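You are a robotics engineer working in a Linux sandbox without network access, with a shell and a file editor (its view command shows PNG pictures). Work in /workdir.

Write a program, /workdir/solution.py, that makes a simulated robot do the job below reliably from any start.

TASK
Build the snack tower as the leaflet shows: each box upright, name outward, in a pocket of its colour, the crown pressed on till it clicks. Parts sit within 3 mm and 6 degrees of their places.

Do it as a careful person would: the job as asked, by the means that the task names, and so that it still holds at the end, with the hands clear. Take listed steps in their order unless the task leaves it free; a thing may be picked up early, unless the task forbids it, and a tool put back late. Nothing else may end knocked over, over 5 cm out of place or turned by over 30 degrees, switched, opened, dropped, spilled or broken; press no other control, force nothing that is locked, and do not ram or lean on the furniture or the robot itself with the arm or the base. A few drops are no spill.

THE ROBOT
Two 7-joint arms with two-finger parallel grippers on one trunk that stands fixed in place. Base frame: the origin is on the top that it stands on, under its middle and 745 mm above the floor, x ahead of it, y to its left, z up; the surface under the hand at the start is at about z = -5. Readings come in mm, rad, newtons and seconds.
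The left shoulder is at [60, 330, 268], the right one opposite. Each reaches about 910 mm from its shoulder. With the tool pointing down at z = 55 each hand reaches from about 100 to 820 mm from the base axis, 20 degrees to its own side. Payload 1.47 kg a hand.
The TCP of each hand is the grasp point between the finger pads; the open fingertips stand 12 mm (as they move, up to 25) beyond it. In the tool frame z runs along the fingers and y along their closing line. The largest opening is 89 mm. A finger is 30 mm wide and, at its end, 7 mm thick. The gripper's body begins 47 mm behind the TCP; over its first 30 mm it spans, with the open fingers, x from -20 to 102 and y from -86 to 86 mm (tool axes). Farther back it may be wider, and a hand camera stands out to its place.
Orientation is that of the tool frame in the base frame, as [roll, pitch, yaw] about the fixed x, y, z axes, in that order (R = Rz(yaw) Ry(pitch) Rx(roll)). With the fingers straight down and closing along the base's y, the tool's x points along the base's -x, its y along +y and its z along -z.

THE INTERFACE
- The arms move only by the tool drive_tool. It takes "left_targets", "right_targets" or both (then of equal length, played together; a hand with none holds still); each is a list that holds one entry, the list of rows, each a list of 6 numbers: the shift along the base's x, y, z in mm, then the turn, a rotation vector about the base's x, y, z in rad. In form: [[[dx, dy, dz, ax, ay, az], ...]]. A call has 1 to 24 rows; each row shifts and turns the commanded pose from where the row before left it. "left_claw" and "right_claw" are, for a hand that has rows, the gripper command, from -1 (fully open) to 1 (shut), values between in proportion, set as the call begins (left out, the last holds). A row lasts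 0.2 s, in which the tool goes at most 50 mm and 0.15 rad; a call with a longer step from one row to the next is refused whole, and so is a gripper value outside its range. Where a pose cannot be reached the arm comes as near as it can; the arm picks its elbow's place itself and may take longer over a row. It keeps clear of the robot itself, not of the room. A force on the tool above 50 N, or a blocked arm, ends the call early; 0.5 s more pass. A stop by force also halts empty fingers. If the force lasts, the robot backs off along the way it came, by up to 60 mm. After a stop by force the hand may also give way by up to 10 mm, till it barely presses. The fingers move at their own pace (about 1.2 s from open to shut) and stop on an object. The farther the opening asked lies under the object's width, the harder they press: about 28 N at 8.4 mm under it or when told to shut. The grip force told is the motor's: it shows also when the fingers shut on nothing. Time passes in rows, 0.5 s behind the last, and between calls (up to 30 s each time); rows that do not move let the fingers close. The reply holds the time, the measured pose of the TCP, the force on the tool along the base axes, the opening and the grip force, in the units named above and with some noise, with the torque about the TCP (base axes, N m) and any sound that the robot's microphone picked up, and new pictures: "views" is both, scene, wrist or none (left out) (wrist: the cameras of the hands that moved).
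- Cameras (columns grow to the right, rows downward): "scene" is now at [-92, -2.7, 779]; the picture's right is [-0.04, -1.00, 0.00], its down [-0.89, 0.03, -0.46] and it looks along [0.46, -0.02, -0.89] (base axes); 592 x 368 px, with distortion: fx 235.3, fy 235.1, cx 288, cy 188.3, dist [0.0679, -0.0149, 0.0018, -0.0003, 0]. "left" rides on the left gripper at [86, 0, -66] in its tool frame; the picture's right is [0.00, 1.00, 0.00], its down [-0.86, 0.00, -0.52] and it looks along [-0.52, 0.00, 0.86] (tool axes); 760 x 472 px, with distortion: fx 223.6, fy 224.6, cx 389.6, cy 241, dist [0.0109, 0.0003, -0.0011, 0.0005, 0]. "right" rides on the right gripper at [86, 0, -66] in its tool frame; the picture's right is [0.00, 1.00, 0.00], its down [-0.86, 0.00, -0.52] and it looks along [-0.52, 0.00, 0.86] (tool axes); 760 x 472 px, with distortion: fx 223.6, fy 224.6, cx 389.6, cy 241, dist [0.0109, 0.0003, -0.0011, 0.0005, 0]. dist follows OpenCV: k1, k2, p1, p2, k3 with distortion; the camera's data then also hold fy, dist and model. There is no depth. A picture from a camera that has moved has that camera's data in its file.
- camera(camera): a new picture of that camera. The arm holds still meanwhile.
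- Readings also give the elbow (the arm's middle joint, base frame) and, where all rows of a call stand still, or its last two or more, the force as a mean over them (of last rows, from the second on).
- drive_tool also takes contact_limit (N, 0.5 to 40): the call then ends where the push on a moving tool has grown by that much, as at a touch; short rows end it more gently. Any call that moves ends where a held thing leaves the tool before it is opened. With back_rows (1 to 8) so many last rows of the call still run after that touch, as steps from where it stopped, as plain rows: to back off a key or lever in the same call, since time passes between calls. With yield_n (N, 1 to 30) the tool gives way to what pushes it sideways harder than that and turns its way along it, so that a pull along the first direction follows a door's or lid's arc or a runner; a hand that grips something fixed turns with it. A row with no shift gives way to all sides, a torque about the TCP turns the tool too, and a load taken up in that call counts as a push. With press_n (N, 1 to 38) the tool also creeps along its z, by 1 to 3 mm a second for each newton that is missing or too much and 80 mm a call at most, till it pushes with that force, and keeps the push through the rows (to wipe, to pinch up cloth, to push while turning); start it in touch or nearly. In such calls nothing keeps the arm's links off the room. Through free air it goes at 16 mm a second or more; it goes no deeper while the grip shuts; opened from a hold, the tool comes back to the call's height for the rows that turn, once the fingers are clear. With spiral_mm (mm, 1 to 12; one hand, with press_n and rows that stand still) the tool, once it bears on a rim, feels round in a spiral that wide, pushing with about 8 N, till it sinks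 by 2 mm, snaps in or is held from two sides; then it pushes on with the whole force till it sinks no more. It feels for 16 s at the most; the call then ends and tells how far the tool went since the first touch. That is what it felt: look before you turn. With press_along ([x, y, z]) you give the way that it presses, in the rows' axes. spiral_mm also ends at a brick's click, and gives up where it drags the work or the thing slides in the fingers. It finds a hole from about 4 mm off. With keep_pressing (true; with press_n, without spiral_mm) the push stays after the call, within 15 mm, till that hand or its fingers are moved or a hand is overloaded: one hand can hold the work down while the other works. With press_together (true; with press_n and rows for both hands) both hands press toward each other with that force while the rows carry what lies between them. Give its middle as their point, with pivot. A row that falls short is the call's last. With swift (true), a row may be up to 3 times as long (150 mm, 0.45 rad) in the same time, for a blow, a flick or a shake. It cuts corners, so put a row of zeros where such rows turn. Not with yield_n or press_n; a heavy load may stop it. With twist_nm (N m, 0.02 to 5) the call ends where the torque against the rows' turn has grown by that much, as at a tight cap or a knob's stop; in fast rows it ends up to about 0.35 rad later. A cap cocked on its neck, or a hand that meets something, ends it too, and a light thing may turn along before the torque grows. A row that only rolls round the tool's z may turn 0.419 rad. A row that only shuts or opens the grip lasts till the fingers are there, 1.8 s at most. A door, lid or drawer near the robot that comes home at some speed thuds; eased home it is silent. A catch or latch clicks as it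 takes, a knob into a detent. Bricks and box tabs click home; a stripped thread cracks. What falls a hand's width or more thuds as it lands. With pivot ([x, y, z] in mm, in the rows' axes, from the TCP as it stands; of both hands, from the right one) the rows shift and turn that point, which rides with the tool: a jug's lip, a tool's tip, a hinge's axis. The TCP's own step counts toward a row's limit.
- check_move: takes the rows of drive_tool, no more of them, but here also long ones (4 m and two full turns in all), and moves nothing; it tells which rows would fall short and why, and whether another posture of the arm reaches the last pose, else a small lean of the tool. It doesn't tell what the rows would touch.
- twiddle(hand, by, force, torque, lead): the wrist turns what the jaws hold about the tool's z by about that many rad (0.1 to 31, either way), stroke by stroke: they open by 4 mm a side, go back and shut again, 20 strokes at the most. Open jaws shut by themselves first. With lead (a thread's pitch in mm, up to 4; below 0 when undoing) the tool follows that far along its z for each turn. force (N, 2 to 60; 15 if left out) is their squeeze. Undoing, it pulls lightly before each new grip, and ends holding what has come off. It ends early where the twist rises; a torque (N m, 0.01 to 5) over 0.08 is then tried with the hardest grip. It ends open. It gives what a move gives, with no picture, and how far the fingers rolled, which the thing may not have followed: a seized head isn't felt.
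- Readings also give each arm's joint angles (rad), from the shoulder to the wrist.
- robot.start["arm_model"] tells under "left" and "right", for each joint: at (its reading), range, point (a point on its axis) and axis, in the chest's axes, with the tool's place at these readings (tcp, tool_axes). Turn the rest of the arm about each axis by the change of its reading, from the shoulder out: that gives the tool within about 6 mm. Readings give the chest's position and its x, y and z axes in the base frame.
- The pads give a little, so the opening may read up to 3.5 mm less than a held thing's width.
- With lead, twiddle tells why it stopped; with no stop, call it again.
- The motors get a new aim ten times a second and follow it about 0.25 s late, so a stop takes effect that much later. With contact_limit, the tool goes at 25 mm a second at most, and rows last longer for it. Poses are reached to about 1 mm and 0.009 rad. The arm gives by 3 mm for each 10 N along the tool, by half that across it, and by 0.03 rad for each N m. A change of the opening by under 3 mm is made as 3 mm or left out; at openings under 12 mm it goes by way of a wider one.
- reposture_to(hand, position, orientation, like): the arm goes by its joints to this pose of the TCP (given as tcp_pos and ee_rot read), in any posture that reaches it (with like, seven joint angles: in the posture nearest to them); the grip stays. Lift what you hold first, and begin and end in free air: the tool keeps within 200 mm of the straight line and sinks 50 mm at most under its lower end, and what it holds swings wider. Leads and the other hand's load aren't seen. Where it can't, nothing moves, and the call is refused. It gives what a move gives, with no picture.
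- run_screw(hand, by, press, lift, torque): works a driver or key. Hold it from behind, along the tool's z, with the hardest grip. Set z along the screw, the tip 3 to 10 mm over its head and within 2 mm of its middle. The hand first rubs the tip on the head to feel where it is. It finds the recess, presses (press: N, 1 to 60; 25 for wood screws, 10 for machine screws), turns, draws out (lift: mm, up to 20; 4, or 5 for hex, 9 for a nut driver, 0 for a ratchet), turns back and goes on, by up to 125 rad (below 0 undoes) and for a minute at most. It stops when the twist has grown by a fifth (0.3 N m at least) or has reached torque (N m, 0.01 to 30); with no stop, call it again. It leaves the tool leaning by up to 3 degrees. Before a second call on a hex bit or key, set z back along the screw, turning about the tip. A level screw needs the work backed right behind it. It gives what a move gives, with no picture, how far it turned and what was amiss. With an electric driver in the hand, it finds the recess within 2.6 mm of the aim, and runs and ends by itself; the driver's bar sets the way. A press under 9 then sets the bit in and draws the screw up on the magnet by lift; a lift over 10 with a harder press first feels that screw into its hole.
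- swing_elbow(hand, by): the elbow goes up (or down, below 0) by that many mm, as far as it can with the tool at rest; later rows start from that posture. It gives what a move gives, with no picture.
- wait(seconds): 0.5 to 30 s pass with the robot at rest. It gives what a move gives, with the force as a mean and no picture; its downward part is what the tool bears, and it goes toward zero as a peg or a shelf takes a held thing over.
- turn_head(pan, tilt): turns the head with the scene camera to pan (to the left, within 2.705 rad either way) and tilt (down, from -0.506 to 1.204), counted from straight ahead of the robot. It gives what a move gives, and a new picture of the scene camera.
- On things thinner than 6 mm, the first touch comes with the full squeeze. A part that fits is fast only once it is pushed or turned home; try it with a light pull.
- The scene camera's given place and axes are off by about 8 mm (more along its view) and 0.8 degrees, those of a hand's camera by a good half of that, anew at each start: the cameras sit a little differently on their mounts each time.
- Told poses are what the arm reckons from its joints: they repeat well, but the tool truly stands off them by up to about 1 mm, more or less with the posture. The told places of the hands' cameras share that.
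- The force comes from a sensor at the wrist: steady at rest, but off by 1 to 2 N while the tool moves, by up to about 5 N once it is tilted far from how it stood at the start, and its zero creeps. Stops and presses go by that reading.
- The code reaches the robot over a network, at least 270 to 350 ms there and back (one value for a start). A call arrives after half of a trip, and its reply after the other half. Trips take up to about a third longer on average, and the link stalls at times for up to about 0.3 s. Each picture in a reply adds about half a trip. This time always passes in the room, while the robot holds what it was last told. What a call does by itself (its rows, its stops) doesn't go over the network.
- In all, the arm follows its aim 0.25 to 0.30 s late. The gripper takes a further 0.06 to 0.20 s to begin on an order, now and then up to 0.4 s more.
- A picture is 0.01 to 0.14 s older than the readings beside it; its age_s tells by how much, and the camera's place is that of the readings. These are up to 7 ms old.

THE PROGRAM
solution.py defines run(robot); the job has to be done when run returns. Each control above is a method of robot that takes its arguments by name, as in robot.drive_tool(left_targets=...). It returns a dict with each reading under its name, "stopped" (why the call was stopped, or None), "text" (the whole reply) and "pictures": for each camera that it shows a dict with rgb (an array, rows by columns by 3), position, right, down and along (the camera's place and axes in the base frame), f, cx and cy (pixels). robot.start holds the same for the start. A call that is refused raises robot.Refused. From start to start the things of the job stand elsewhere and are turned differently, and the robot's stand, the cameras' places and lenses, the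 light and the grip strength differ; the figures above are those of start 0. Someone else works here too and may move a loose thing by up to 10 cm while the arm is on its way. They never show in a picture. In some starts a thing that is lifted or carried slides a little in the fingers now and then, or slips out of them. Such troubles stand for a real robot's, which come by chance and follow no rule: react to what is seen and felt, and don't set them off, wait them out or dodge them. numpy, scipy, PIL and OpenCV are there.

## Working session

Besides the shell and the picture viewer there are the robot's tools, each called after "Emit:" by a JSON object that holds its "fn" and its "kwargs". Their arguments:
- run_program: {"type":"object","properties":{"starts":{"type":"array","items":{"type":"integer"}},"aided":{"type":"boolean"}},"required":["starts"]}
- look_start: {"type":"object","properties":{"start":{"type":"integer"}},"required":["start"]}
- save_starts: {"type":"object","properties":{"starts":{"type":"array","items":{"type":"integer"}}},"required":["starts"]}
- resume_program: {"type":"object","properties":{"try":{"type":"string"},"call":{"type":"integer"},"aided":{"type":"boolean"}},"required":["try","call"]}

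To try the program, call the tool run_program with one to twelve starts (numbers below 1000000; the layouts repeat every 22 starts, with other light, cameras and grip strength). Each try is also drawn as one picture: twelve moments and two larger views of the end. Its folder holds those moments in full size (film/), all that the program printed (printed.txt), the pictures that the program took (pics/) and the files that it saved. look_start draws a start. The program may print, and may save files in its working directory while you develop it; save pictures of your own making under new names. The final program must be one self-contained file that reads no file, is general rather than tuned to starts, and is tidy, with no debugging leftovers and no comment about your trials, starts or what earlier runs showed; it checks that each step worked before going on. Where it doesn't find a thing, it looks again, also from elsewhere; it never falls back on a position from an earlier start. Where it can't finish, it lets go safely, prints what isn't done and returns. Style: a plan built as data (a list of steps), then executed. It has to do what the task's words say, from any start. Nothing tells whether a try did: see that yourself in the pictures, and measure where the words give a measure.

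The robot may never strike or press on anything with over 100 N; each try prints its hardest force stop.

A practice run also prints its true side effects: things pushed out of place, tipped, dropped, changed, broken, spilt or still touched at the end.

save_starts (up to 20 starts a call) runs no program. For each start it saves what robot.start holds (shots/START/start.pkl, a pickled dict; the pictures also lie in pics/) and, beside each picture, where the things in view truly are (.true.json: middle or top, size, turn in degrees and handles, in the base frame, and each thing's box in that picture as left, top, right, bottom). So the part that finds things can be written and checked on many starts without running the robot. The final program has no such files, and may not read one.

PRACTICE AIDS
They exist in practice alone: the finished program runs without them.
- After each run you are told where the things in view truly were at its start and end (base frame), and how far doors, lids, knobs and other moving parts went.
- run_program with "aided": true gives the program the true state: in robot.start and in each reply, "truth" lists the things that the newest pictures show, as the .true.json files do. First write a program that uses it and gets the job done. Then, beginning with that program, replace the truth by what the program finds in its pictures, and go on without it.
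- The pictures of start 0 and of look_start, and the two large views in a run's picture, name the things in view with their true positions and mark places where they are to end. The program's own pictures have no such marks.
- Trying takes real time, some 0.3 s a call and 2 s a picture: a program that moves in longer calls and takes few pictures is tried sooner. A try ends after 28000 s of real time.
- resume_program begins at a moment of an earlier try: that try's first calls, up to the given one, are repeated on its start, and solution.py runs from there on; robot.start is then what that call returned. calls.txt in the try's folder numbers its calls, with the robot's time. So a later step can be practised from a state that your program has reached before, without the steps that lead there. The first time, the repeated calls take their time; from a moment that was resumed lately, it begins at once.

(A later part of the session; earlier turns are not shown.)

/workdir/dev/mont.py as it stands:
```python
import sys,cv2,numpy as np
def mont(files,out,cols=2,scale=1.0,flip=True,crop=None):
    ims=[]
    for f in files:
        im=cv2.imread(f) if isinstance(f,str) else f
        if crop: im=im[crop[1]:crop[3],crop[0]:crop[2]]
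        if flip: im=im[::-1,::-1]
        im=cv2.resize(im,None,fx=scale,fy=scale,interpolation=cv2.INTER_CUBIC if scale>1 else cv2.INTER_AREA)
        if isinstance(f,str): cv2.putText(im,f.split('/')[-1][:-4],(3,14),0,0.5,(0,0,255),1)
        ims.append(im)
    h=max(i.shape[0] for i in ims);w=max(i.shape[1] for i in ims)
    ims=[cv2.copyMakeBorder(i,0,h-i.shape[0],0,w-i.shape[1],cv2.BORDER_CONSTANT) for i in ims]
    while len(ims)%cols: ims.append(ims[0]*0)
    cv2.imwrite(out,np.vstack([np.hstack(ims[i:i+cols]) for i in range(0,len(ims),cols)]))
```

```bash
cd /workdir && cat runs/041_start130/printed.txt | head -40; grep -n "!!" runs/041_start130/trace.txt | head -20; n=$(grep -n "Traceback" runs/041_start130/trace.txt | head -1 | cut -d: -f1); sed -n "$((n-60)),$((n))p" runs/041_start130/trace.txt | cut -c1-230
```

```text
MISS drum x1 | MISS large hoop x1 | MISS tier x1 | fit purple box: there is no clear way for the left arm x1
", line 734, in fit_edges
    doubt = length(freedom[:, :3] + np.cross(freedom[:, 3:], corners)).max()
    return umr_maximum(a, axis, None, out, keepdims, initial, where)
ValueError: zero-size array to reduction operation maximum which has no identity

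", line 734, in fit_edges
    doubt = length(freedom[:, :3] + np.cross(freedom[:, 3:], corners)).max()
    return umr_maximum(a, axis, None, out, keepdims, initial, where)
ValueError: zero-size array to reduction operation maximum which has no identity

END real 1402 cpu 175 sim 1056 calls 447 pics 114
9:!! MISS drum
153:!! MISS large hoop
163:!! fit large hoop: the large hoop does not go down
193:!! MISS tier
253:!! fit purple box: there is no clear way for the left arm
257:!! Stopped by an error: ValueError('zero-size array to reduction operation maximum which has no identity')
307:!! Traceback (most recent call last):
354:!! END real 1402 cpu 175 sim 1056 calls 447 pics 114
   track base [93] OK m1.33 q0.63 s0.95 w4139 n234 [-0.2 -0.2 -0.3  0.   0.  -0. ]
   feel (1.2, 3) True [ 0.2 -0.1  4.1  0.1 -0.1  0.3] [0.9 0.3 0.7]
   feel (1.2, 10) True [ 0.3 -0.3 20.1 -0.  -0.   0.3] [0.5 0.  1. ]
   call 347 drive_tool stopped in row 3 (left hand): it sank and bears again, or is held from two sides; the commanded pose is now the measured one None
   SPIRAL 347 ['the left tool went since the first touch: [0.5, -3.8, -16.1]', 'stopped in row 3 (left hand): it sank and bears again, or is held from two sides; the commanded pose is now the measured one']
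   track base [94] OK m1.42 q0.75 s0.97 w3709 n386 [ 0.1  0.3  0.6 -0.   0.  -0.1]
   track tier [94] OK m1.93 q1.61 s1.15 w4063 n247 [-0.1 -0.4  0.1  0.  -0.   0.2]
STEP call 350 t818 fit purple box
MOVE call 350 t818 purple box right 0 c1 w42 g1 lean 0/0 [155.9 186.9  -6.4] [249.4  62.2  91.8]
   track purple box [95] OK m1.93 q1.16 s1.24 w1423 n101 [ 0.7  0.5 -0.5  0.   0.  -0.3]
   track purple box [96] OK m1.91 q1.23 s1.18 w1856 n101 [-0.   0.1  0.6 -0.  -0.   0.6]
   feel (5,) False [ 0.2 -0.1 -0.5  0.4  0.1 -0.2] [-0.4  0.3 -0.7]
   held gap 41.3 F 12.9 [-0.2  0.  -0.3  0.   0.   0. ]
   track purple box [97] OK m2.02 q1.29 s1.25 w1795 n53 [ 0.1 -0.  -0.4  0.  -0.8 -0. ]
   track tier [97] OK m1.96 q1.72 s1.18 w2777 n145 [ 0.5 -0.   0.2  0.   0.  -0. ] off [ 0.1 -0.9 -0.3  0.   0.  -0.2]
   feel (5,) False [ 0.6  0.5 -0.4 -0.  -0.   0.2] [-0.4  0.6 -1. ]
   track purple box [98] OK m1.97 q1.22 s1.23 w1791 n53 [ 0.3  0.   0.9 -0.   0.9 -0. ]
   track tier [98] OK m1.12 q0.17 s1.02 w1148 n74 [ 0.4  0.1 -0.   0.   0.   0.1] off [ 0.  -1.3 -0.3  0.   0.  -0.3]
   feel (1.2, 3) False [ 0.8  0.4 -1.2 -0.  -0.   0.3] [-0.6  0.3 -1. ]
   feel (2, 4) True [ 0.8  0.9  3.7  0.   0.  -0.2] [-0.7  0.5 -0.2]
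   track tier [99] OK m1.74 q1.07 s1.10 w2224 n205 [-0.7  0.  -0.  -0.  -0.   0.1] off [ 0.  -0.6 -0.3  0.   0.  -0.4]
   track purple box [99] OK m1.90 q1.17 s1.20 w1358 n82 [ 0.   0.8  0.5  0.   0.  -0.1]
MOVE call 374 t870 purple box left 180 c1 w42 g1 lean 0/0 [432.1  61.8  -6.4] [321.7  77.6  91.6]
   track purple box [100] OK m1.80 q1.12 s1.13 w1650 n101 [ 0.2  0.6 -0.1 -0.  -0.   0.1]
   track purple box [101] OK m1.87 q1.06 s1.24 w1990 n101 [-0.3 -0.2 -0.   0.  -0.   0.3]
   feel (5,) False [-0.  -0.3 -0.2  0.   0.1 -0.1] [1.2 0.  0.1]
   held gap 41.3 F 13.1 [-0.9  0.  -0.   0.   0.   0. ]
   track purple box [102] OK m1.94 q1.16 s1.25 w1695 n53 [ 1.2  0.  -0.3 -0.  -0.6  0. ]
   track tier [102] OK m1.65 q0.83 s1.15 w391 n153 [ 0.1 -0.1  0.1  0.  -0.   0.1] off [-0.1 -0.5 -0.3  0.   0.  -0.5]
   feel (5,) False [ 1.  -0.4  0.5 -0.   0.1  0. ] [1.  0.1 0.4]
   track purple box [103] OK m1.94 q1.11 s1.28 w1849 n53 [ 1.1  0.  -0.4  0.  -0.5 -0. ]
   track tier [103] OK m1.49 q0.77 s1.03 w821 n118 [-0.4  0.3  0.  -0.   0.  -0.2] off [ 0.2 -0.9 -0.4  0.   0.  -0.4]
   feel (1.2, 3) False [ 0.7 -0.1  1.2  0.1 -0.1 -0. ] [0.7 0.4 0. ]
   feel (2, 4) True [ 0.7 -0.7  3.9 -0.   0.1 -0.1] [0.4 0.2 1.3]
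   track tier [104] OK m1.67 q0.95 s1.10 w1323 n269 [ 0.5 -0.2  0.4 -0.  -0.  -0.2] off [-0.  -0.5 -0.7  0.   0.  -0.2]
   track purple box [104] OK m1.71 q0.88 s1.18 w1284 n82 [ 1.1  0.7 -0.3  0.   0.   0.3]
MOVE call 397 t917 purple box right 90 c6 w42 g2 lean 0/0 [ 40.3 188.3  -6.4] [293.3  33.9  91.2]
   track purple box [105] OK m1.94 q1.18 s1.23 w993 n115 [ 1.2  0.1 -1.3  0.  -0.  -0.2]
   track purple box [106] OK m2.03 q1.27 s1.27 w1191 n115 [ 0.  -0.4  1.2  0.   0.  -0. ]
   feel (5,) False [-0.7  0.   0.1  0.1 -0.4  0.2] [-0.2  0.1 -0.2]
   held gap 41.3 F 13.1 [-0.5  0.   0.1  0.   0.   0. ]
   track purple box [107] OK m1.99 q1.31 s1.21 w1028 n55 [ 0.8  0.   1.   0.   0.7 -0. ]
   track tier [107] OK m1.65 q0.99 s1.06 w2266 n357 [-0.1 -0.3  0.4  0.   0.  -0.2] off [ 0.1 -0.8 -1.1  0.   0.   0.1]
   feel (5,) False [ 0.2 -0.6 -0.8  0.  -0.1 -0.1] [-0.5  0.1 -0.7]
   track purple box [108] OK m1.84 q1.01 s1.24 w1014 n38 [ 1.  -0.   1.2 -0.   1.3 -0. ]
   track tier [108] OK m1.54 q1.00 s0.94 w2360 n371 [ 0.1  0.3 -0.1  0.  -0.   0.1] off [-0.  -0.5 -1.1  0.   0.   0. ]
   feel (1.2, 3) False [ 0.1 -0.6 -1.1  0.  -0.1 -0.1] [-0.2  0.4 -0.6]
   feel (2, 4) True [ 0.5 -0.   4.7 -0.   0.1  0.2] [-0.3  0.1  0.1]
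   track tier [109] OK m1.63 q1.01 s1.03 w2208 n333 [-0.1 -0.   0.4  0.  -0.  -0.4] off [ 0.1 -0.5 -1.4  0.   0.   0.5]
   track purple box [109] OK m1.73 q1.00 s1.13 w943 n92 [ 0.7  0.5 -1.2  0.   0.   0.4]
MOVE call 420 t966 purple box left RELAY c58 w18 g13 lean 75/75 [ 55.7 428.2  -6.1] [464.   38.   -6.6]
   track purple box [110] OK m1.59 q1.09 s0.94 w1169 n93 [-0.4  0.6  0.2  0.4 -0.  -0.1]
   track purple box [111] OK m1.61 q0.86 s1.09 w1216 n108 [-0.3 -0.   0.2 -0.5 -0.   0.1]
   feel (5,) False [-0.6  0.  -0.5  0.2 -0.3 -0. ] [1.5 0.5 0.8]
   held gap 17.6 F 13.6 [0.2 0.  0.2 0.  0.  0. ]
!! fit purple box: there is no clear way for the left arm
   REFUSED 435  was refused: it found no way there; nothing moved left [-112.  197.   57.] [0.89, 0.45, 1.33, 2.55, -0.17, 1.2, -0.81] from [2.44, 1.18, 1.46, 2.54, -0.26, 1.82, -2.05]
   REFUSED 436  was refused: it found no way there; nothing moved left [-112.  197.   57.] [0.89, 0.45, 1.33, 2.55, -0.17, 1.2, -0.81] from [1.66, 0.83, 1.4, 2.54, -0.22, 1.51, -1.42]
   REFUSED 437  was refused: it found no way there; nothing moved left [-112.  197.   57.] [0.89, 0.45, 1.33, 2.55, -0.17, 1.2, -0.81] from [1.27, 0.65, 1.36, 2.55, -0.2, 1.36, -1.1]
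!! Stopped by an error: ValueError('zero-size array to reduction operation maximum which has no identity')
Traceback (most recent call last):
```

```bash
cd /workdir && sed -n '418,450p' runs/041_start130/calls.txt | cut -c1-330; cat src/70_arms.py
```

```text
418 963.4 s drive_tool
419 965.5 s drive_tool
420 966.6 s drive_tool
421 973.5 s drive_tool
422 975.6 s reposture_to
423 979.5 s reposture_to
424 984.8 s reposture_to
425 986.8 s reposture_to
426 989.4 s reposture_to
427 992.0 s reposture_to
428 994.7 s reposture_to
429 995.1 s check_move
430 996.9 s drive_tool
431 998.7 s drive_tool
432 999.8 s drive_tool
433 1002.7 s drive_tool
434 1004.9 s drive_tool
435 1007.0 s drive_tool
436 1039.4 s reposture_to
437 1041.3 s reposture_to
438 1042.0 s check_move
439 1044.8 s drive_tool
440 1047.0 s reposture_to
441 1049.9 s reposture_to
442 1052.3 s reposture_to
443 1052.7 s check_move
444 1053.8 s drive_tool
445 1055.1 s drive_tool
446 1055.6 s check_move
447 1056.6 s drive_tool


# ---------------------------------------------------------------- driving the robot

class Setback(Exception):
    """Something went wrong that another attempt may mend."""


class OutOfReach(Setback):
    """The robot cannot make a move that the planner took for possible."""


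class Blocked(OutOfReach):
    """An arm has met something that the program did not know of."""


class Rig:
    """The robot with its latest readings."""

    def __init__(self, robot):
        self.robot, self.reply, self.clicked = robot, robot.start, False
        self.arms = {side: Arm(self, side) for side in SIDES}

    def call(self, control, **arguments):
        try:
            reply = getattr(self.robot, control)(**arguments)
        except self.robot.Refused as refusal:
            raise OutOfReach(f"{control} was refused: {refusal}") from None
        if "left_tcp_pos" in reply:
            self.reply = reply
        self.clicked |= any(word in str(reply.get("heard")) for word in ("snap", "click"))
        return reply


class Arm:
    """One arm.  load: the thing in its hand, at the pose held in the tool's frame.
    way_out: the pose in free air from which the hand has come down.
    aim: the place that the TCP was last told to take."""

    def __init__(self, rig, side):
        self.rig, self.side, self.lens = rig, side, Lens()
        self.load = self.held = self.way_out = None
        self.aim = self.reading("tcp_pos")

    def reading(self, name):
        return np.array(self.rig.reply[f"{self.side}_{name}"], float)

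    @property
    def tool(self):
        rotation = Rotation.from_euler("xyz", self.reading("ee_rot"))
        return frame(self.reading("tcp_pos"), rotation.as_matrix())

    @property
    def joints(self):
        return self.reading("joint angles")

    @property
    def gap(self):
        return float(self.reading("finger_gap").clip(0, 89))

    @property
    def other(self):
        return self.rig.arms[SIDES[self.side == SIDES[0]]]

    def is_gripping(self):
        return self.gap > 1.5 and self.reading("grasp_force") > 3

    def act(self, control, aim, **arguments):
        """Makes a call that moves this arm; tells whether it was stopped on the way."""
        stopped = self.rig.call(control, **arguments)["stopped"]
        way, reached = unit(aim - self.aim), self.reading("tcp_pos")
        self.aim = self.aim + way * (way @ (reached - self.aim)) if stopped else aim
        if stopped and ("is now the measured" in stopped or length(self.aim - reached) > 5):
            self.aim = reached
        if self.load and not self.is_gripping():
            thing, self.load = self.load, None
            thing.pose, thing.last_place = None, (self.tool @ self.held)[:3, 3]
            raise Setback(f"the {thing.name} slipped out of the hand")
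        return bool(stopped)

    def drive(self, rows, **options):
        for first in range(0, len(rows), 24):
            part = np.array(rows[first:first + 24], float)
            options[f"{self.side}_targets"] = [part.tolist()]
            if self.act("drive_tool", self.aim + part[:, :3].sum(0), **options):
                return True
        return False

    def rows_to(self, pose, pace):
        twist = twist_between(frame(self.aim, self.tool[:3, :3]), pose)
        count = int(max(length(twist[:3]) / pace, length(twist[3:]) / 0.1)) + 1
        return [twist / count] * count

    def check_reach(self, pose):
        rows = {f"{self.side}_targets": [np.array(self.rows_to(pose, 30)[:24]).tolist()]}
        verdict = self.rig.call("check_move", **rows)["text"]
        if "would fall short" in verdict:
            raise OutOfReach(verdict)

    def glide(self, pose, pace=30):
        """Moves straight to a pose through free air, so many mm in a row."""
        if self.drive(self.rows_to(pose, pace)) or apart(self.tool, pose)[0] > 6:
            self.aim = self.reading("tcp_pos")
            raise OutOfReach(f"the {self.side} hand did not get where it was sent")

    def feel(self, pose, pace, limit=5):
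        """Moves slowly to a pose; tells whether it ended at a touch."""
        return self.drive(self.rows_to(pose, pace), contact_limit=limit)

    def withdraw(self):
        pose, self.way_out = self.way_out, None
        if pose is not None:
            try:
                self.drive(self.rows_to(pose, 20))
            except Setback:
                self.drive(self.rows_to(pose, 20))
                raise

    def swing(self, joints):
        """Moves straight in its joints; tells whether it was stopped."""
        tool = arm_at(self.side, joints)[0]
        angles = Rotation.from_matrix(tool[:3, :3]).as_euler("xyz")
        return self.act("reposture_to", tool[:3, 3], hand=self.side, like=joints.tolist(),
                        position=tool[:3, 3].tolist(), orientation=angles.tolist())

    def go(self, joints):
        """Takes a posture, in stages if the tool would swing wide; turns back at an obstacle."""
        start, change = self.joints, abs(joints - self.joints).max()
        tools = arm_at(self.side, np.linspace(start, joints, 21))[0]
        track = tools[:, :3, 3]
        if change < 0.02:
            return
        if (length(track - np.linspace(track[0], track[-1], 21)).max() < 150
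                and track[:, 2].min() > track[[0, -1], 2].min() - 35):
            try:
                stopped = self.swing(joints)
            except OutOfReach:
                if change < 0.5:
                    self.check_reach(tools[-1])
                    return self.glide(tools[-1])
            else:
                if stopped:
                    self.swing(start)
                    raise Blocked(f"the {self.side} arm was stopped on its way")
                return
        self.go((start + joints) / 2)
        if abs(joints - self.joints).max() > 0.8 * change:
            raise OutOfReach(f"the {self.side} arm does not take the posture asked")
        self.go(joints)

    def set_gap(self, gap):
        claw = float(np.clip(1 - gap / 44.5, -1, 1))
        self.drive([np.zeros(6)], **{f"{self.side}_claw": claw})

    def look(self):
        self.drive([np.zeros(6)], views="wrist")
        balls = np.r_[TRUNK_BALLS, arm_at(self.side, self.joints)[1][:8],
                      robot_balls(self.other.side, self.other.joints)]
        return View(self.rig.reply["pictures"][self.side], self.lens, self.tool, self.gap, balls)
```

```bash
cd /workdir && cat src/60_planner.py
```

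```text
# ---------------------------------------------------------------- choosing grips and ways

HOVER = 115
ELBOW_ROOM = 125
PARKED = np.array([-2.4, 0.3, 1.6, 1.1, 0, 2.1, 0])
IDLE_BALLS = {side: robot_balls(other, PARKED) for side, other in zip(SIDES, SIDES[::-1])}
Station = namedtuple("Station", "cost tool way opening joints")
Move = namedtuple("Move", "cost side grip source pick goal place")


class Space:
    """What a hand has to keep off: table, parts, clutter, trunk and what lies beyond the fence."""

    def __init__(self, scene, but=()):
        self.table, self.fence = scene.table, scene.fence
        parts = cKDTree(np.vstack([scene.points(but), *scene.doubtful_points()]))
        self.trees = [parts, TRUNK, scene.clutter]

    @cached_property
    def canopy(self):
        """Points high over the clutter, where thin things may stand unseen."""
        return cKDTree(gridded(self.trees[2].data * (1, 1, 0), 20) + 250 * Z)

    def headroom(self, balls):
        balls = balls.reshape(-1, 4)
        raised = np.maximum(balls[:, :3], (-np.inf, -np.inf, 250))
        return (self.canopy.query(raised)[0] - balls[:, 3]).min()

    def rooms(self, balls):
        """The least distance of the balls from each of these; the clutter is known only roughly."""
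        centres, radii = balls[..., :3].reshape(-1, 3), balls[..., 3].ravel()
        parts, trunk, clutter = ((tree.query(centres, distance_upper_bound=radii.max() + 40)[0]
                                  - radii).min() for tree in self.trees)
        table = (centres[:, 2] - radii - self.table).min()
        fence = (np.interp(centres[:, 1], ACROSS, self.fence) - centres[:, 0] - radii).min()
        return parts, trunk, max(clutter - 8, 0.4 * clutter), 3 * table + 3, fence

    def room(self, balls):
        return min(*self.rooms(balls), 30)


def self_room(side, postures, hand, other_arm):
    """How near an arm, with these balls on its tool, comes to its own shoulder or the other arm."""
    tools, arm = arm_at(side, postures)
    hand = carried_balls(tools, hand)
    own = min(gap_between(np.r_[tip, links[-2:]], links[:3]) for tip, links in zip(hand, arm))
    return min(own, gap_between(np.concatenate([hand, arm[:, 2:]], 1), other_arm) - 10)


def column_distance(points):
    return np.min([length((points - shoulder)[..., :2]) for shoulder in SHOULDERS.values()], 0)


def swept(balls, way):
    return balls + np.array([0, 7, 15, 25, 40, 60, 85, HOVER])[:, None, None] * np.r_[way, 0]


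class Site:
    """A pose of a thing, and the stations from which a hand can take it or leave it there."""

    def __init__(self, planner, space, thing, pose, seat, grips):
        self.planner, self.space, self.thing, self.pose = planner, space, thing, pose
        self.seat, self.grips, self.is_proven = seat, grips, len(grips) == 1
        self.tools = pose @ np.array([grip.tool for grip in self.grips])
        leans = np.arccos(-self.tools[:, 2, 2].clip(-1, 1)) / DEG
        free = np.hypot(column_distance(self.tools[:, :3, 3]), self.tools[:, 2, 3] - 78) - 101
        self.least_costs = np.where((leans < 80) & (free > 0),
                                    (leans / 22) ** 2 + (15 - free).clip(0), np.inf)
        self.entry, self.station = lru_cache(None)(self.entry), lru_cache(None)(self.station)

    def moved(self, pose, seat=None):
        return Site(self.planner, self.space, self.thing, pose, seat, self.grips)

    @property
    def rests(self):
        """The ways in which to set the thing down: one that stands is not laid flat."""
        if self.pose[2, 2] > 0.7:
            return self.thing.kind.rests[:1]
        return [*self.thing.kind.rests[:3], self.thing.shape.resting(self.pose[:3, :3])]

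    def least_opening(self, index):
        return self.grips[index].width + self.grips[index].slack + 6

    def entry(self, index):
        """The room that the hand has in a grip, and the best way out for it."""
        tool, shape = self.tools[index], self.thing.shape
        hand = carried_balls(tool, hand_balls(round(self.least_opening(index))))
        load = carried_balls(self.pose, shape.beads)
        best, most = (0, Z), self.space.room(hand)
        ways = [Z, -tool[:3, 2]]
        if self.seat and self.grips[index].dip:
            load[:, 2] += self.thing.kind.sinks + 6
        elif self.seat or self.thing.name == "topper" or tool[2, 2] < -0.99:
            ways = [Z]
        for way in ways:
            if most > best[0] + 1.5:
                path = swept(hand, way)
                room = self.space.room(path)
                if room > best[0] + 1.5 and self.clears_thing(path) and self.comes_free(load, way):
                    best = room, way
        return best

    def comes_free(self, load, way):
        return self.space.room(swept(load, way)) > min(self.space.room(load), 4) - 1.5

    def clears_thing(self, balls):
        if self.is_proven:
            return True
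        own = carried_balls(inverse(self.pose), balls.reshape(-1, 4))
        return (self.thing.shape.tree.query(own[:, :3])[0] - own[:, 3]).min() > 1

    def station(self, side, index):
        """How the arm of one side comes to a grip, or None."""
        tool = self.tools[index]
        low = None if self.planner.has_failed(side, tool) else joints_for(side, tool)
        if low is None or not self.entry(index)[0]:
            return None
        room, way = self.entry(index)
        high = joints_for(side, frame(HOVER * way) @ tool, low)
        if high is None or abs(high - low).max() > 1.2:
            return None
        postures = np.array([low, high])
        arm_room = min(self.space.room(arm_at(side, postures)[1][:, 3:]),
                       self_room(side, postures, hand_balls(60), IDLE_BALLS[side]))
        if arm_room < 5:
            return None
        cost = (self.least_costs[index] + max(40 / room - 2, 0) + 30 / arm_room - 1
                + 0.7 * strain(postures).max())
        return Station(cost, tool, way, min(self.least_opening(index) + min(room, 16), 88), high)


class Planner:
    """Chooses which arm takes which part in which grip, and where it is set down on the way."""

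    def __init__(self, scene):
        self.scene, self.failures = scene, []

    def has_failed(self, side, tool):
        return any(side == failed and is_near(tool, pose, 8, 8) for failed, pose in self.failures)

    def sites(self, thing, seats=(), grips=None):
        """The site where the thing is, and one for each of the seats."""
        pose = frame(self.scene.depth_in_table(thing, thing.pose) * Z) @ thing.pose
        space = Space(self.scene, [thing])
        source = Site(self, space, thing, pose, None, grips or thing.kind.grips)
        raised = frame(thing.kind.slides * Z)
        goals = [source.moved(raised @ self.scene.seat_pose(seat), seat) for seat in seats]
        for goal in goals:
            goal.least_costs[[grip.is_rough for grip in goal.grips]] = np.inf
        return source, goals

    @staticmethod
    def best_move(pairs, limit=np.inf, sides=SIDES):
        """The cheapest move under a limit between any pair of sites, or None."""
        options = [(bound, n, index) for n, (source, goal) in enumerate(pairs)
                   for index, bound in enumerate(source.least_costs + goal.least_costs
                                                 + [grip.cost for grip in source.grips])]
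        best = None
        for bound, n, index in sorted(options):
            if bound >= limit:
                break
            source, goal = pairs[n]
            for side in sides:
                pick = source.station(side, index)
                place = pick and goal.station(side, index)
                cost = pick.cost + place.cost + source.grips[index].cost if place else np.inf
                if cost < limit:
                    best = Move(cost, side, source.grips[index], source, pick, goal, place)
                    limit = cost - 0.5
        return best

    def free_sites(self, source, sides, near, rests, shunned=()):
        """Sites on free parts of the table that the arms of these sides reach, near a point."""
        scene, thing = self.scene, source.thing
        spots = scene.table_spots
        for side in sides:
            spots = spots[abs(length((spots - SHOULDERS[side])[:, :2]) - 420) < 220]
        size = max(length(carried(rest, thing.shape.points)[:, :2]).max() for rest in rests)
        for point in shunned:
            spots = spots[length((spots - point)[:, :2]) > ELBOW_ROOM + size + 5]
        rooms = scene.floor_plan([thing]).query(spots[:, :2])[0] - size
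        order = np.argsort(0.06 * length(spots - near) - rooms.clip(max=60))
        spots = spots[order[rooms[order] > 8]]
        for _ in range(5):
            if len(spots):
                yield [source.moved(frame(spots[0], turn(2, k * np.pi / 4)) @ rest)
                       for rest in rests for k in range(8)]
                spots = spots[length(spots - spots[0]) > 80]

    def sides_for(self, sites):
        return [side for side in SIDES if self.best_move(list(zip(sites, sites)), sides=[side])]

    def relay(self, source, goals, limit):
        """The first of two moves that bring a thing to one of the goals by way of the table."""
        takers, givers = self.sides_for([source]), self.sides_for(goals)
        if not takers or not givers:
            return None
        needed = {sides[0] for sides in (takers, givers) if len(sides) == 1}
        best = None
        for sites in self.free_sites(source, needed, goals[0].pose[:3, 3], source.rests):
            for site in sites:
                first = self.best_move([(source, site)], limit)
                onward = [(site, goal) for goal in goals]
                second = first and self.best_move(onward, limit - first.cost)
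                if second:
                    best, limit = first, first.cost + second.cost - 1
        return best

    def next_move(self, things, seats):
        """A move that brings one of the things to one of the seats, or nearer to that."""
        sites = [self.sites(thing, seats) for thing in things]
        move = self.best_move([(source, goal) for source, goals in sites for goal in goals])
        if move and move.cost < 30:
            return move
        for source, goals in sites:
            relay = self.relay(source, goals, move.cost - 8 if move else np.inf)
            if relay:
                return relay
        for source, goals in sites:
            if not move and self.sides_for(goals):
                point, givers = source.pose[:3, 3], self.sides_for(goals)
                stands = next(self.free_sites(source, givers, point, source.rests[:1]), [])
                move = self.relay(source, stands, np.inf) or self.removal(source, point)
        return move or self.clearing(things[0].pose[:3, 3], things) or self.shove(things[0])

    def base_shift(self):
        """A short move that takes the base away from the arms' columns, or None."""
        base = self.scene.the("base")
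        spots = base.pose[:3, 3] + lattice(np.arange(-45, 46, 3), np.arange(-45, 46, 3), [0])
        shifts = length(spots - base.pose[:3, 3])
        others, distance = self.scene.floor_plan([base]), column_distance(base.pose[:3, 3])
        gains = column_distance(spots).clip(max=222) - distance - 0.3 * shifts
        gains[(shifts > 45) | (others.query(spots[:, :2])[0] < 103)] = 0
        if gains.max() < 6:
            return None
        source, _ = self.sites(base)
        goal = source.moved(frame(spots[gains.argmax()], base.pose[:3, :3]))
        return self.best_move([(source, goal)])

    def base_front(self):
        """The base's pose with that yellow pocket in front which faces the robot and is free."""
        poses = self.scene.the("base").pose @ spin(np.radians(QUARTERS))
        bows = carried(poses, -96 * Y)[:, 0]
        return poses[np.argmax(poses[:, 0, 1] + 0.1 * column_distance(bows).clip(max=195))]

    def lookouts(self, point, heading, sides):
        """Arms and postures from which a camera looks down on a point, from about a heading."""
        space = Space(self.scene)
        sides = sorted(sides, key=lambda side: length(SHOULDERS[side] - point))
        for side, distance, aside in product(sides, (250, 320, 400), (0, 50, -50, 95, -95)):
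            eye = point + distance * turn(2, heading) @ turn(1, 32 * DEG) @ Z
            tool = frame(eye, turn(2, heading + np.pi + aside * DEG) @ DOWN) @ frame((-86, 0, 66))
            joints = joints_for(side, tool)
            if (joints is not None and space.room(robot_balls(side, joints)[3:]) > 10
                    and self_room(side, joints[None], hand_balls(89), IDLE_BALLS[side]) > 25):
                yield side, joints

    def removal(self, source, point):
        """A move that lays a thing down on a free spot away from a point, or None."""
        for side in self.sides_for([source]):
            for sites in self.free_sites(source, [side], point, source.rests, [point]):
                move = self.best_move([(source, site) for site in sites])
                if move:
                    return move
        return None

    def clearing(self, point, spared):
        """A move that takes the nearest loose part away from a point, or None."""
        distances = {thing: length(carried(thing.pose, thing.shape.points) - point).min()
                     for thing in self.scene.known(spared)
                     if thing.parent is None and thing.name not in ("base", "holder", "topper")}
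        moves = (self.removal(self.sites(thing)[0], point)
                 for thing in sorted(distances, key=distances.get) if distances[thing] < ELBOW_ROOM)
        return next(filter(None, moves), None)

    def shove(self, thing):
        """A move that pushes a thing out of a tight spot with shut fingers, or None."""
        points, pairs = carried(thing.pose, thing.shape.points), []
        others = self.scene.floor_plan([thing])
        rooms, middle = others.query(points[:, :2])[0], points.mean(0)
        for heading in () if self.scene.is_on_tower(thing) else range(0, 360, 20):
            way, aside, _ = turn(2, heading * DEG).T
            new_rooms = others.query((points + 55 * way)[:, :2])[0]
            if new_rooms.min() > 5 and new_rooms.mean() > rooms.mean() + 8:
                rear = middle + (((points - middle) @ way).min() - 12) * way
                grips = [grip._replace(tool=inverse(thing.pose) @ grip.tool)
                         for shift in (0, -18, 18) for skew in (0, 45, 90, 135)
                         for grip in grips_at(rear + shift * aside - 6 * (skew != 90) * way,
                                              [heading + skew], 0, abs(shift) / 4, 0, 45)]
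                source, _ = self.sites(thing, grips=grips)
                pairs.append((source, source.moved(frame(60 * way) @ source.pose)))
        return self.best_move(pairs)


def find_route(space, side, start, goal, hand, obstacles, margin=20):
    """Postures that lead from start to goal, by straight joint moves, clear of everything.

    hand: the balls that ride on the tool.  obstacles: the balls of the other arm.
    """
    def rooms(postures):
        tools, arm = arm_at(side, postures)
        tips = carried_balls(tools, hand)
        return np.r_[space.rooms(tips), space.headroom(tips[:, ::3]), space.rooms(arm[:, 3:]),
                     self_room(side, postures, hand, obstacles)]

    def shifted(posture, rise, pull):
        tool = arm_at(side, posture)[0]
        inward = unit((SHOULDERS[side] - tool[:3, 3]) * (1, 1, 0))
        return joints_for(side, frame(rise * Z + pull * inward) @ tool, posture)

    @lru_cache(None)
    def is_clear(first, second):
        ends = np.array([stops[first], stops[second]])
        count = int(abs(ends[1] - ends[0]).max() / 0.05) + 2
        return all(rooms(np.linspace(*ends, count)) >= np.minimum(margin, rooms(ends) - 3))

    stops = [start, goal]
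    if is_clear(0, 1):
        return [goal]
    vias = [shifted(*choice) for choice
            in product(np.linspace(start, goal, 5), (50, 120, 210), (-80, 0, 110, 220))]
    vias += list((start + CHANCE.uniform(size=(60, 7)) * (goal - start)
                  + CHANCE.normal(0, 0.3, (60, 7))).clip(*JOINT_RANGE))
    stops += [via for via in vias if via is not None and rooms(via[None]).min() > margin]
    lengths = length(np.array(stops)[:, None] - stops) + 0.4
    for _ in range(500):
        towards_goal, route = dijkstra(lengths, indices=1, return_predecessors=True)[1], [0]
        while towards_goal[route[-1]] >= 0:
            route.append(towards_goal[route[-1]])
        blocked = next((leg for leg in zip(route, route[1:]) if not is_clear(*leg)), None)
        if len(route) == 1:
            break
        if blocked is None:
            return [stops[index] for index in route[1:]]
        lengths[blocked] = lengths[blocked[::-1]] = np.inf
    return find_route(space, side, start, goal, hand, obstacles, margin / 2) if margin > 5 else None
```

```bash
cd /workdir && cat src/40_kinds.py; cat dev/d.py | head -150
```

```text
# ---------------------------------------------------------------- the parts and how to hold them

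# slack: the further opening that a grip needs.  A rough grip turns or dents the part, so it
# serves to move it on the table but not to seat it.  dip: how far the fingertips feel on for
# the table before they close.
Grip = namedtuple("Grip", "tool width cost slack is_rough dip", defaults=(0, False, 0))
ALL_ROUND = range(0, 180, 15)
SHIFTS = [(x, y, 0) for x, y in (
    (0, 0), (0, 0), (0, 1.3), (0, -1.3), (1.3, 0), (-1.3, 0), (1.5, 1.5), (-1.5, -1.5), (1.5, -1.5),
    (-1.5, 1.5), (0, 2.7), (0, -2.7), (2.7, 0), (-2.7, 0))]
TWISTS = [(0, 0, degrees) for degrees in (0, 0, 7, -7)]


def grips_at(centre, headings, width, cost=0.0, depth=11, most=180):
    """Grips whose fingertips reach so deep past a point of a part, tilted up to so many degrees.

    At heading 0 the fingers close along the part's y.
    """
    tilts = [tilt for tilt in range(-165, 181, 15) if abs(tilt) <= most]
    return [Grip(frame(centre, turn(2, heading) @ turn(1, tilt) @ turn(2, flip) @ DOWN)
                 @ frame((depth - tip_reach(width)) * Z), width, cost)
            for heading, tilt, flip in lattice(headings, tilts, (0, 180)) * DEG]


def box_grips(height):
    grips = []
    for level, extra in ((height - 15, 0), (height / 2, 3), (20, 5)):
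        for aside in (0, -1, 1, -1.7, 1.7):
            grips += grips_at((12 * aside, 0, level), [0], 18, extra + 3 * abs(aside))
            grips += grips_at((0, 5 * aside, level), [90], 42, extra + 1 + abs(aside))
    grips += [Grip(frame((aside, 0, height / 2), turn(0, 90 * DEG)) @ grip.tool, height, 8, 0, True)
              for aside in (0, -12, 12) for grip in grips_at((0, 0, 0), [0], height, depth=5)]
    return grips + [grip._replace(slack=0.5 * abs(skew), is_rough=True)
                    for end, skew in product((-15, 15), (-45, -33, -20, 20, 33, 45))
                    for grip in grips_at((end, 0, height - 15), [skew], 18, 4 + 0.3 * abs(skew))]


def bow_grips(radius, bow, is_rough=False):
    """By the bow of a hoop, best with the camera over the ring."""
    grips = (grips_at((0, -radius - 14, bow), [90], 2 * bow, 0, 0.27 * bow, 0)
             + grips_at((0, -radius - 14, 1.15 * bow), [90], 2 * bow, 3, 6, 45))
    return [grip._replace(cost=grip.cost + 6 * (grip.tool[1, 0] < 0), is_rough=is_rough)
            for grip in grips]


def band_grips(radius, depth, cost):
    return [grip for heading in range(45, 316, 30)
            for grip in grips_at(turn(2, heading * DEG) @ (0, 1.3 - radius, BAND_HEIGHT - 3),
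                                 [heading], 4, cost, depth - 3, 30)]


def rough_grips(radius, height, slants, width, slack):
    """All round a part, with the line between the fingers slanted towards its axis."""
    return [Grip(spin(heading) @ frame((0, -radius, height), turn(0, slant)) @ grip.tool,
                 width, 8, slack, True)
            for heading, slant in lattice(range(0, 360, 30), slants) * DEG
            for grip in grips_at((0, 0, 0), [0], width, depth=5)]


def stick_grips():
    """By a corner of the fingertips, which can pinch the stick of a topper that lies flat."""
    return [Grip(frame(33 * Z, turn(0, side * tilt * DEG) @ turn(2, heading * DEG) @ DOWN)
                 @ frame((corner, 0, 1 - tip_reach(4))), 4, 10, dip=2)
            for side, tilt, heading, corner
            in product((-1, 1), (35, 42, 60, 90, 120), (-90, 90), (-12.2, 12.2))]


class Kind:
    """A kind of part.

    usual: how well its colours and its edges match in a good sighting.
    squeeze: by how much the fingers are told to close past its width.
    handles: grips that can be had while it is in its seat.
    sinks: how far the hand lowers it from where it could first touch.
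    slides: how far it then slides down by itself, where the fingers cannot follow.
    nudges: the shifts and turns (x, y, degrees) with which it is tried in its seat.
    swivel: by how many degrees it may turn about the fingers; 0 if they square it up.
    blur: the shift in the hand (mm, degrees) that cannot be told from the dent of the grip.
    play: by how much its pose may be off when it is looked at again.
    rests: the ways (axis, degrees) in which it can stand or lie on the table.
    twins: the turns that leave its outline, but not its colours, as they are.
    plain_radius: within this radius, its colours are the same for all twins.
    vague_turns: turns about its axis that only its edges tell apart.
    vague_headings: such turns about the vertical, when it lies.
    """

    def __init__(self, name, shape, usual, grips=(), handles=(), squeeze=9, sinks=17, slides=0,
                 nudges=SHIFTS, swivel=1.5, count=1, blur=(0, 0), play=loose(2, 4, 1.2),
                 rests=((0, 0),), twins=(np.eye(4),), plain_radius=0, vague_turns=(0,),
                 vague_headings=(0,)):
        self.name, self.shape, self.count, self.grips, self.blur = name, shape, count, grips, blur
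        (self.usual_quality, self.usual_support), self.handles, self.slides = usual, handles, slides
        self.squeeze, self.sinks, self.swivel, self.play = squeeze, sinks, swivel, play
        self.vague_turns = spin(np.radians(vague_turns))
        self.vague_headings = spin(np.radians(vague_headings))
        self.nudges, self.twins = nudges, np.array(twins)
        self.telling_patches = shape.patches[length(shape.patches[:, :2]) >= plain_radius]
        self.plain_part = Shape()
        self.plain_part.rounds = [solid for solid in shape.rounds if solid[0] < plain_radius]
        self.rests = [shape.resting(turn(axis, degrees * DEG)) for axis, degrees in rests]


def box_kind(name, colour, height, quality):
    return Kind(name, box_shape(colour, height), (quality, 0.75), box_grips(height), squeeze=5,
                swivel=0, count=4, rests=[(0, 0), (0, 90), (0, -90), (1, 90), (1, -90), (0, 180)],
                blur=(1.6, 1.5), twins=spin([0, np.pi]), vague_turns=(0, -30, -15, 15, 30))


def hoop_kind(name, radius, bow, grips, **traits):
    return Kind(name, hoop_shape(radius, bow), (0.75, 0.8), grips, bow_grips(radius, bow),
                play=loose(2, 0, 1.2), twins=spin(np.arange(360) * DEG),
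                plain_radius=radius + 1, **traits)


SIGN_GRIPS = grips_at((0, -0.6, 69), [0], 5, most=90)
KINDS = {kind.name: kind for kind in (
    Kind("base", base_shape(), (0.5, 0.85), grips_at((0, 0, 26), (0, 90), 14, 0, 6, 30),
         twins=spin([0, np.pi / 4])),
    Kind("tier", tier_shape(), (0.4, 0.82),
         grips_at((0, 0, 54), ALL_ROUND, 24) + rough_grips(50, 9, [90], 18, 4),
         nudges=TWISTS, rests=[(0, 0), (0, 132)], vague_turns=range(0, 90, 15)),
    hoop_kind("large hoop", 84.2, 26, bow_grips(84.2, 26) + band_grips(84.2, 11, 8), sinks=60,
              nudges=SHIFTS[:2]),
    hoop_kind("small hoop", 55.7, 20, bow_grips(55.7, 20, is_rough=True) + band_grips(55.7, 7, 0),
              squeeze=6, sinks=8, slides=40),
    Kind("drum", drum_shape(), (0.85, 0.78),
         grips_at((0, 0, 60), ALL_ROUND, 56) + rough_grips(0, 22, [0], 56, 0),
         nudges=TWISTS, rests=[(0, 0), (0, 90)], vague_turns=range(0, 90, 15),
         vague_headings=(0, 180)),
    box_kind("yellow box", YELLOW, 75, 0.8),
    box_kind("green box", GREEN, 75, 0.7),
    box_kind("purple box", LILAC, 62, 0.7),
    Kind("crown", crown_shape(), (0.9, 0.8),
         grips_at((0, 0, 18), ALL_ROUND, 38) + rough_grips(0, 15, (0, 30, 60, 90), 30, 12),
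         sinks=11, rests=[(0, 0), (0, 90), (0, 180)], vague_headings=range(0, 360, 20)),
    Kind("holder", holder_shape(), (0.8, 0.8)),
    Kind("topper", topper_shape(), (0.8, 0.7), SIGN_GRIPS + stick_grips(), SIGN_GRIPS,
         play=loose(1, 4, 0.5, 1.5), rests=[(0, 90), (0, -90)], twins=spin([0, np.pi])))}
import pickle,time,sys
from sol import *
from mont import mont
np.set_printoptions(suppress=True,precision=2,linewidth=170)
def toolof(r,s): return frame(r[s+'_tcp_pos'],Rotation.from_euler('xyz',r[s+'_ee_rot']).as_matrix())
def views_of(log,lenses):
    V=[]
    for l in log:
        s=l.get('side','left')
        if s+'_tcp_pos' in l.get('reply',{}): t,g=toolof(l['reply'],s),l['reply'][s+'_finger_gap']
        elif 'pos' in l: t,g=frame(l['pos'],Rotation.from_euler('xyz',l['rot']).as_matrix()),l.get('gap',89)
        else: t,g=frame(l['pic']['position'],np.array([l['pic'][k] for k in ('right','down','along')]).T)@inverse(frame((86.7,.2,-65.8),np.array([[0,1,0],[-.857,0,-.515],[-.515,0,.857]]).T)),89
        balls=TRUNK_BALLS
        if s+'_tcp_pos' in l.get('reply',{}):
            for a in SIDES:
                T,b=arm_at(a,np.array(l['reply'][a+'_joint angles']));balls=np.r_[balls,b[:8]] if a==s else np.r_[balls,b,carried_balls(T,hand_balls(89)[-14:])]
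        v=View(l['pic'],lenses[s],t,g,balls);v.side=s;V.append(v)
    return V
def truepose(t):
    T=frame([*t['centre'][:2],t['foot_top_z'][0]],turn(2,t['yaw']*DEG))
    return T@frame((0,6.2,0)) if 'hoop' in t['name'] else T
def overlay(v,shape,pose,bodies=[],S=400,r=None,text=''):
    e=EdgeSearch(v,shape,pose,2,bodies)
    uv=v.project(carried(pose,shape.edges[:,:3]))[0].clip(0,v.size);ctr=(uv.max(0)+uv.min(0))/2;r=r or (uv.max(0)-uv.min(0)).max()/2+10;k=S/(2*r)
    M=np.array([[-k,0,S/2+k*ctr[0]],[0,-k,S/2+k*ctr[1]]])
    im=cv2.warpAffine(v.rgb[:,:,::-1].copy(),M,(S,S),flags=cv2.INTER_CUBIC)
    if e.count:
        pl,w=e.nearest(np.zeros(e.count),.8)
        for q,ww in zip(e.pixels@M[:,:2].T+M[:,2],w): cv2.circle(im,(int(round(q[0])),int(round(q[1]))),1,(255,255,0) if ww>.4 else (0,0,255),-1)
    cv2.putText(im,text,(3,14),0,.5,(0,0,255),1)
    return im
def xyzw(T): return np.r_[T[:3,3],np.degrees(np.arctan2(T[1,0],T[0,0])),np.degrees(np.arccos(np.clip(T[2,2],-1,1)))].round(1)
def lens0():
    L={'left':Lens(),'right':Lens()};c=pickle.load(open('c0.pkl','rb'))[2];L['left'].shift(np.r_[c[:3],c[3:]/100]);return L
def ortho(v,o,ex,ey,w,h,k,step=10):
    U,W=np.meshgrid((np.arange(int(w*k))-w*k/2)/k,(h*k-np.arange(int(h*k)))/k)
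    P=np.array(o)+U[...,None]*np.array(ex)+W[...,None]*np.array(ey)
    im=cv2.remap(v.rgb[:,:,::-1].copy(),v.project(P)[0].astype(np.float32),None,cv2.INTER_CUBIC);ov=im.copy()
    if step:
        for z in range(0,int(h),step): cv2.line(ov,(0,int((h-z)*k)),(im.shape[1],int((h-z)*k)),(255,255,0),1)
        for x in range(-int(w/2)//step*step,int(w/2)+1,step): cv2.line(ov,(int((x+w/2)*k),0),(int((x+w/2)*k),im.shape[0]),(255,255,0) if x else (0,0,255),1)
    return cv2.addWeighted(im,.65,ov,.35,0)
PAL=np.array([(0,0,0),(200,200,200),(255,128,0),(0,255,255),(0,160,0),(255,150,180),(160,0,120),(150,150,255),(120,0,255),(0,100,180),(255,255,255)],np.uint8)
def load(n):
    log=pickle.load(open(f'surv/{n}.pkl','rb'));L={'left':Lens(),'right':Lens()};V=views_of(log,L);E,P,names=pickle.load(open('cal.pkl','rb'))[n]
    for s in L:L[s].shift(E[s]);L[s].balance([v for v in V if v.side==s])
    return log,L,V,P,names
NM={'tower base':'base','tower drum':'drum','upper tier':'tier','wafer snack box':'yellow box','cracker snack box':'green box','coconut snack box':'purple box','large ribbon hoop':'large hoop','small ribbon hoop':'small hoop'}
def mapof(sc,k=.42,text=''):
    im=np.full((int(1100*k),int(1800*k),3),255,np.uint8);px=lambda P:np.c_[(1000-P[:,1])*k,(900-P[:,0])*k].astype(int)
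    C=sc.clutter.data;C=C[np.argsort(C[:,2])];col=cv2.applyColorMap((C[:,2]/450*255).clip(0,255).astype(np.uint8)[:,None],cv2.COLORMAP_JET)[:,0]
    for p,c in zip(px(C),col):cv2.circle(im,tuple(map(int,p)),1,tuple(map(int,c)),-1)
    for p in px(TRUNK.data[::5]):cv2.circle(im,tuple(map(int,p)),0,(0,0,0),-1)
    for t in sc.known():
        for p,c in zip(px(carried(t.pose,t.shape.patches[:,:3])),t.shape.patches[:,6].astype(int)):
            if c<10:cv2.circle(im,tuple(map(int,p)),0,tuple(int(x*.85) for x in PAL[c]),-1)
    cv2.putText(im,text,(5,25),0,.8,(0,0,0),2);im[-1]=0;im[:,-1]=0
    return im

def scene_of(n):
    sc=Scene();sc.table,P,C=pickle.load(open(f'surv/things{n}.pkl','rb'));sc.clutter=cKDTree(C)
    for t,p in zip(sc.things,P):sc.move(t,p)
    [sc.fence_in(t,75) for t in sc.known()];sc.map_table();return sc
import glob
class Run:
    def __init__(s,name):
        s.dir=glob.glob(f'/workdir/runs/{name}')[0];s.log=pickle.load(open(s.dir+'/log.pkl','rb'));s.V=s.log['views']
        s.files=sorted([f for f in glob.glob(s.dir+'/pics/*.png') if not f.split('/')[-1].startswith('000')],key=lambda f:int(f.split('/')[-1].split('_')[0]))
        s.L={a:Lens() for a in SIDES}
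        for a in SIDES:e=s.log['end']['arms'][a];s.L[a].shift(e['error']);s.L[a].white=e['white']
    def view(s,n):
        l=s.V[n];v=View(dict(l['pic'],rgb=cv2.imread(s.files[n])[:,:,::-1]),s.L[l['side']],l['tool'],l['gap'],l['balls']);v.n=n;v.side=l['side'];return v
    def scene(s,n):
        st=s.log['end'] if n is None else s.V[n]['state'];sc=Scene();sc.table=st['table'];sc.clutter=cKDTree(s.log['clutter']);sc.table_spots=s.log['spots']
        for t,d in zip(sc.things,st['things']):
            for k,x in d.items():
                if k=='parent':t.parent=None if x is None else sc.things[x]
                elif k=='seat':t.seat=x and Seat(PLAN[x[0]],x[1])
                elif k not in('kind','shape'):setattr(t,k,x)
        for t,d in zip(sc.things,s.log['states'][sorted(s.log['states'])[1]]['things']):
            if d['pose'] is not None:u=copy(t);u.pose=d['pose'];sc.fence_in(u,75)
        return sc
    def show(s,n,k=0,S=380,**kw):
        sc=s.scene(n);i,a,b=s.V[n]['tracked'][k];t=sc.things[i]
        return overlay(s.view(n),t.shape,b,sc.bodies([t]),S,text=f'{n} {t.name}',**kw)
def scene_at(R,call):
    R.V.append(dict(state=R.log['states'][call]));sc=R.scene(len(R.V)-1);R.V.pop();return sc
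import json,os
class Plain:
    """a run of the final build: views from pics/, lenses from its survey"""
    def __init__(s,name):
        s.dir=glob.glob(f'/workdir/runs/{name}')[0];s.L={a:Lens() for a in SIDES}
        s.F={int(os.path.basename(f).split('_')[0]):f for f in glob.glob(s.dir+'/pics/*.png') if not os.path.basename(f).startswith('000')};s.N=sorted(s.F)
        c=s.dir+'/cal.pkl'
        if not os.path.exists(c):
            V=[s.view(n) for n in s.N[:22]];sc=Scene();k=max(i for i in range(16) if V[i].tool[2,3]>300)+1
            sc.read_survey(V[:k]);sc.refine(V[:k+6])
            pickle.dump(({a:(s.L[a].error,s.L[a].white) for a in SIDES},sc.table,[t.pose for t in sc.things],sc.clutter.data),open(c,'wb'));s.L={a:Lens() for a in SIDES}
        E,s.table,s.P,s.C=pickle.load(open(c,'rb'))
        for a in SIDES:s.L[a].shift(E[a][0]);s.L[a].white=E[a][1]
    def view(s,n,gap=89):
        f=s.F[n];pic=dict(json.load(open(f[:-4]+'.json')),rgb=cv2.imread(f)[:,:,::-1])
        v=views_of([dict(side=f[:-4].split('_')[-1],pic=pic)],s.L)[0];v.gap,v.hand=gap,hand_shape(round(gap));return v
    def scene(s):
        sc=Scene();sc.table=s.table;sc.clutter=cKDTree(s.C)
        for t,p in zip(sc.things,s.P):
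            if p is not None:sc.move(t,p)
        return sc
```

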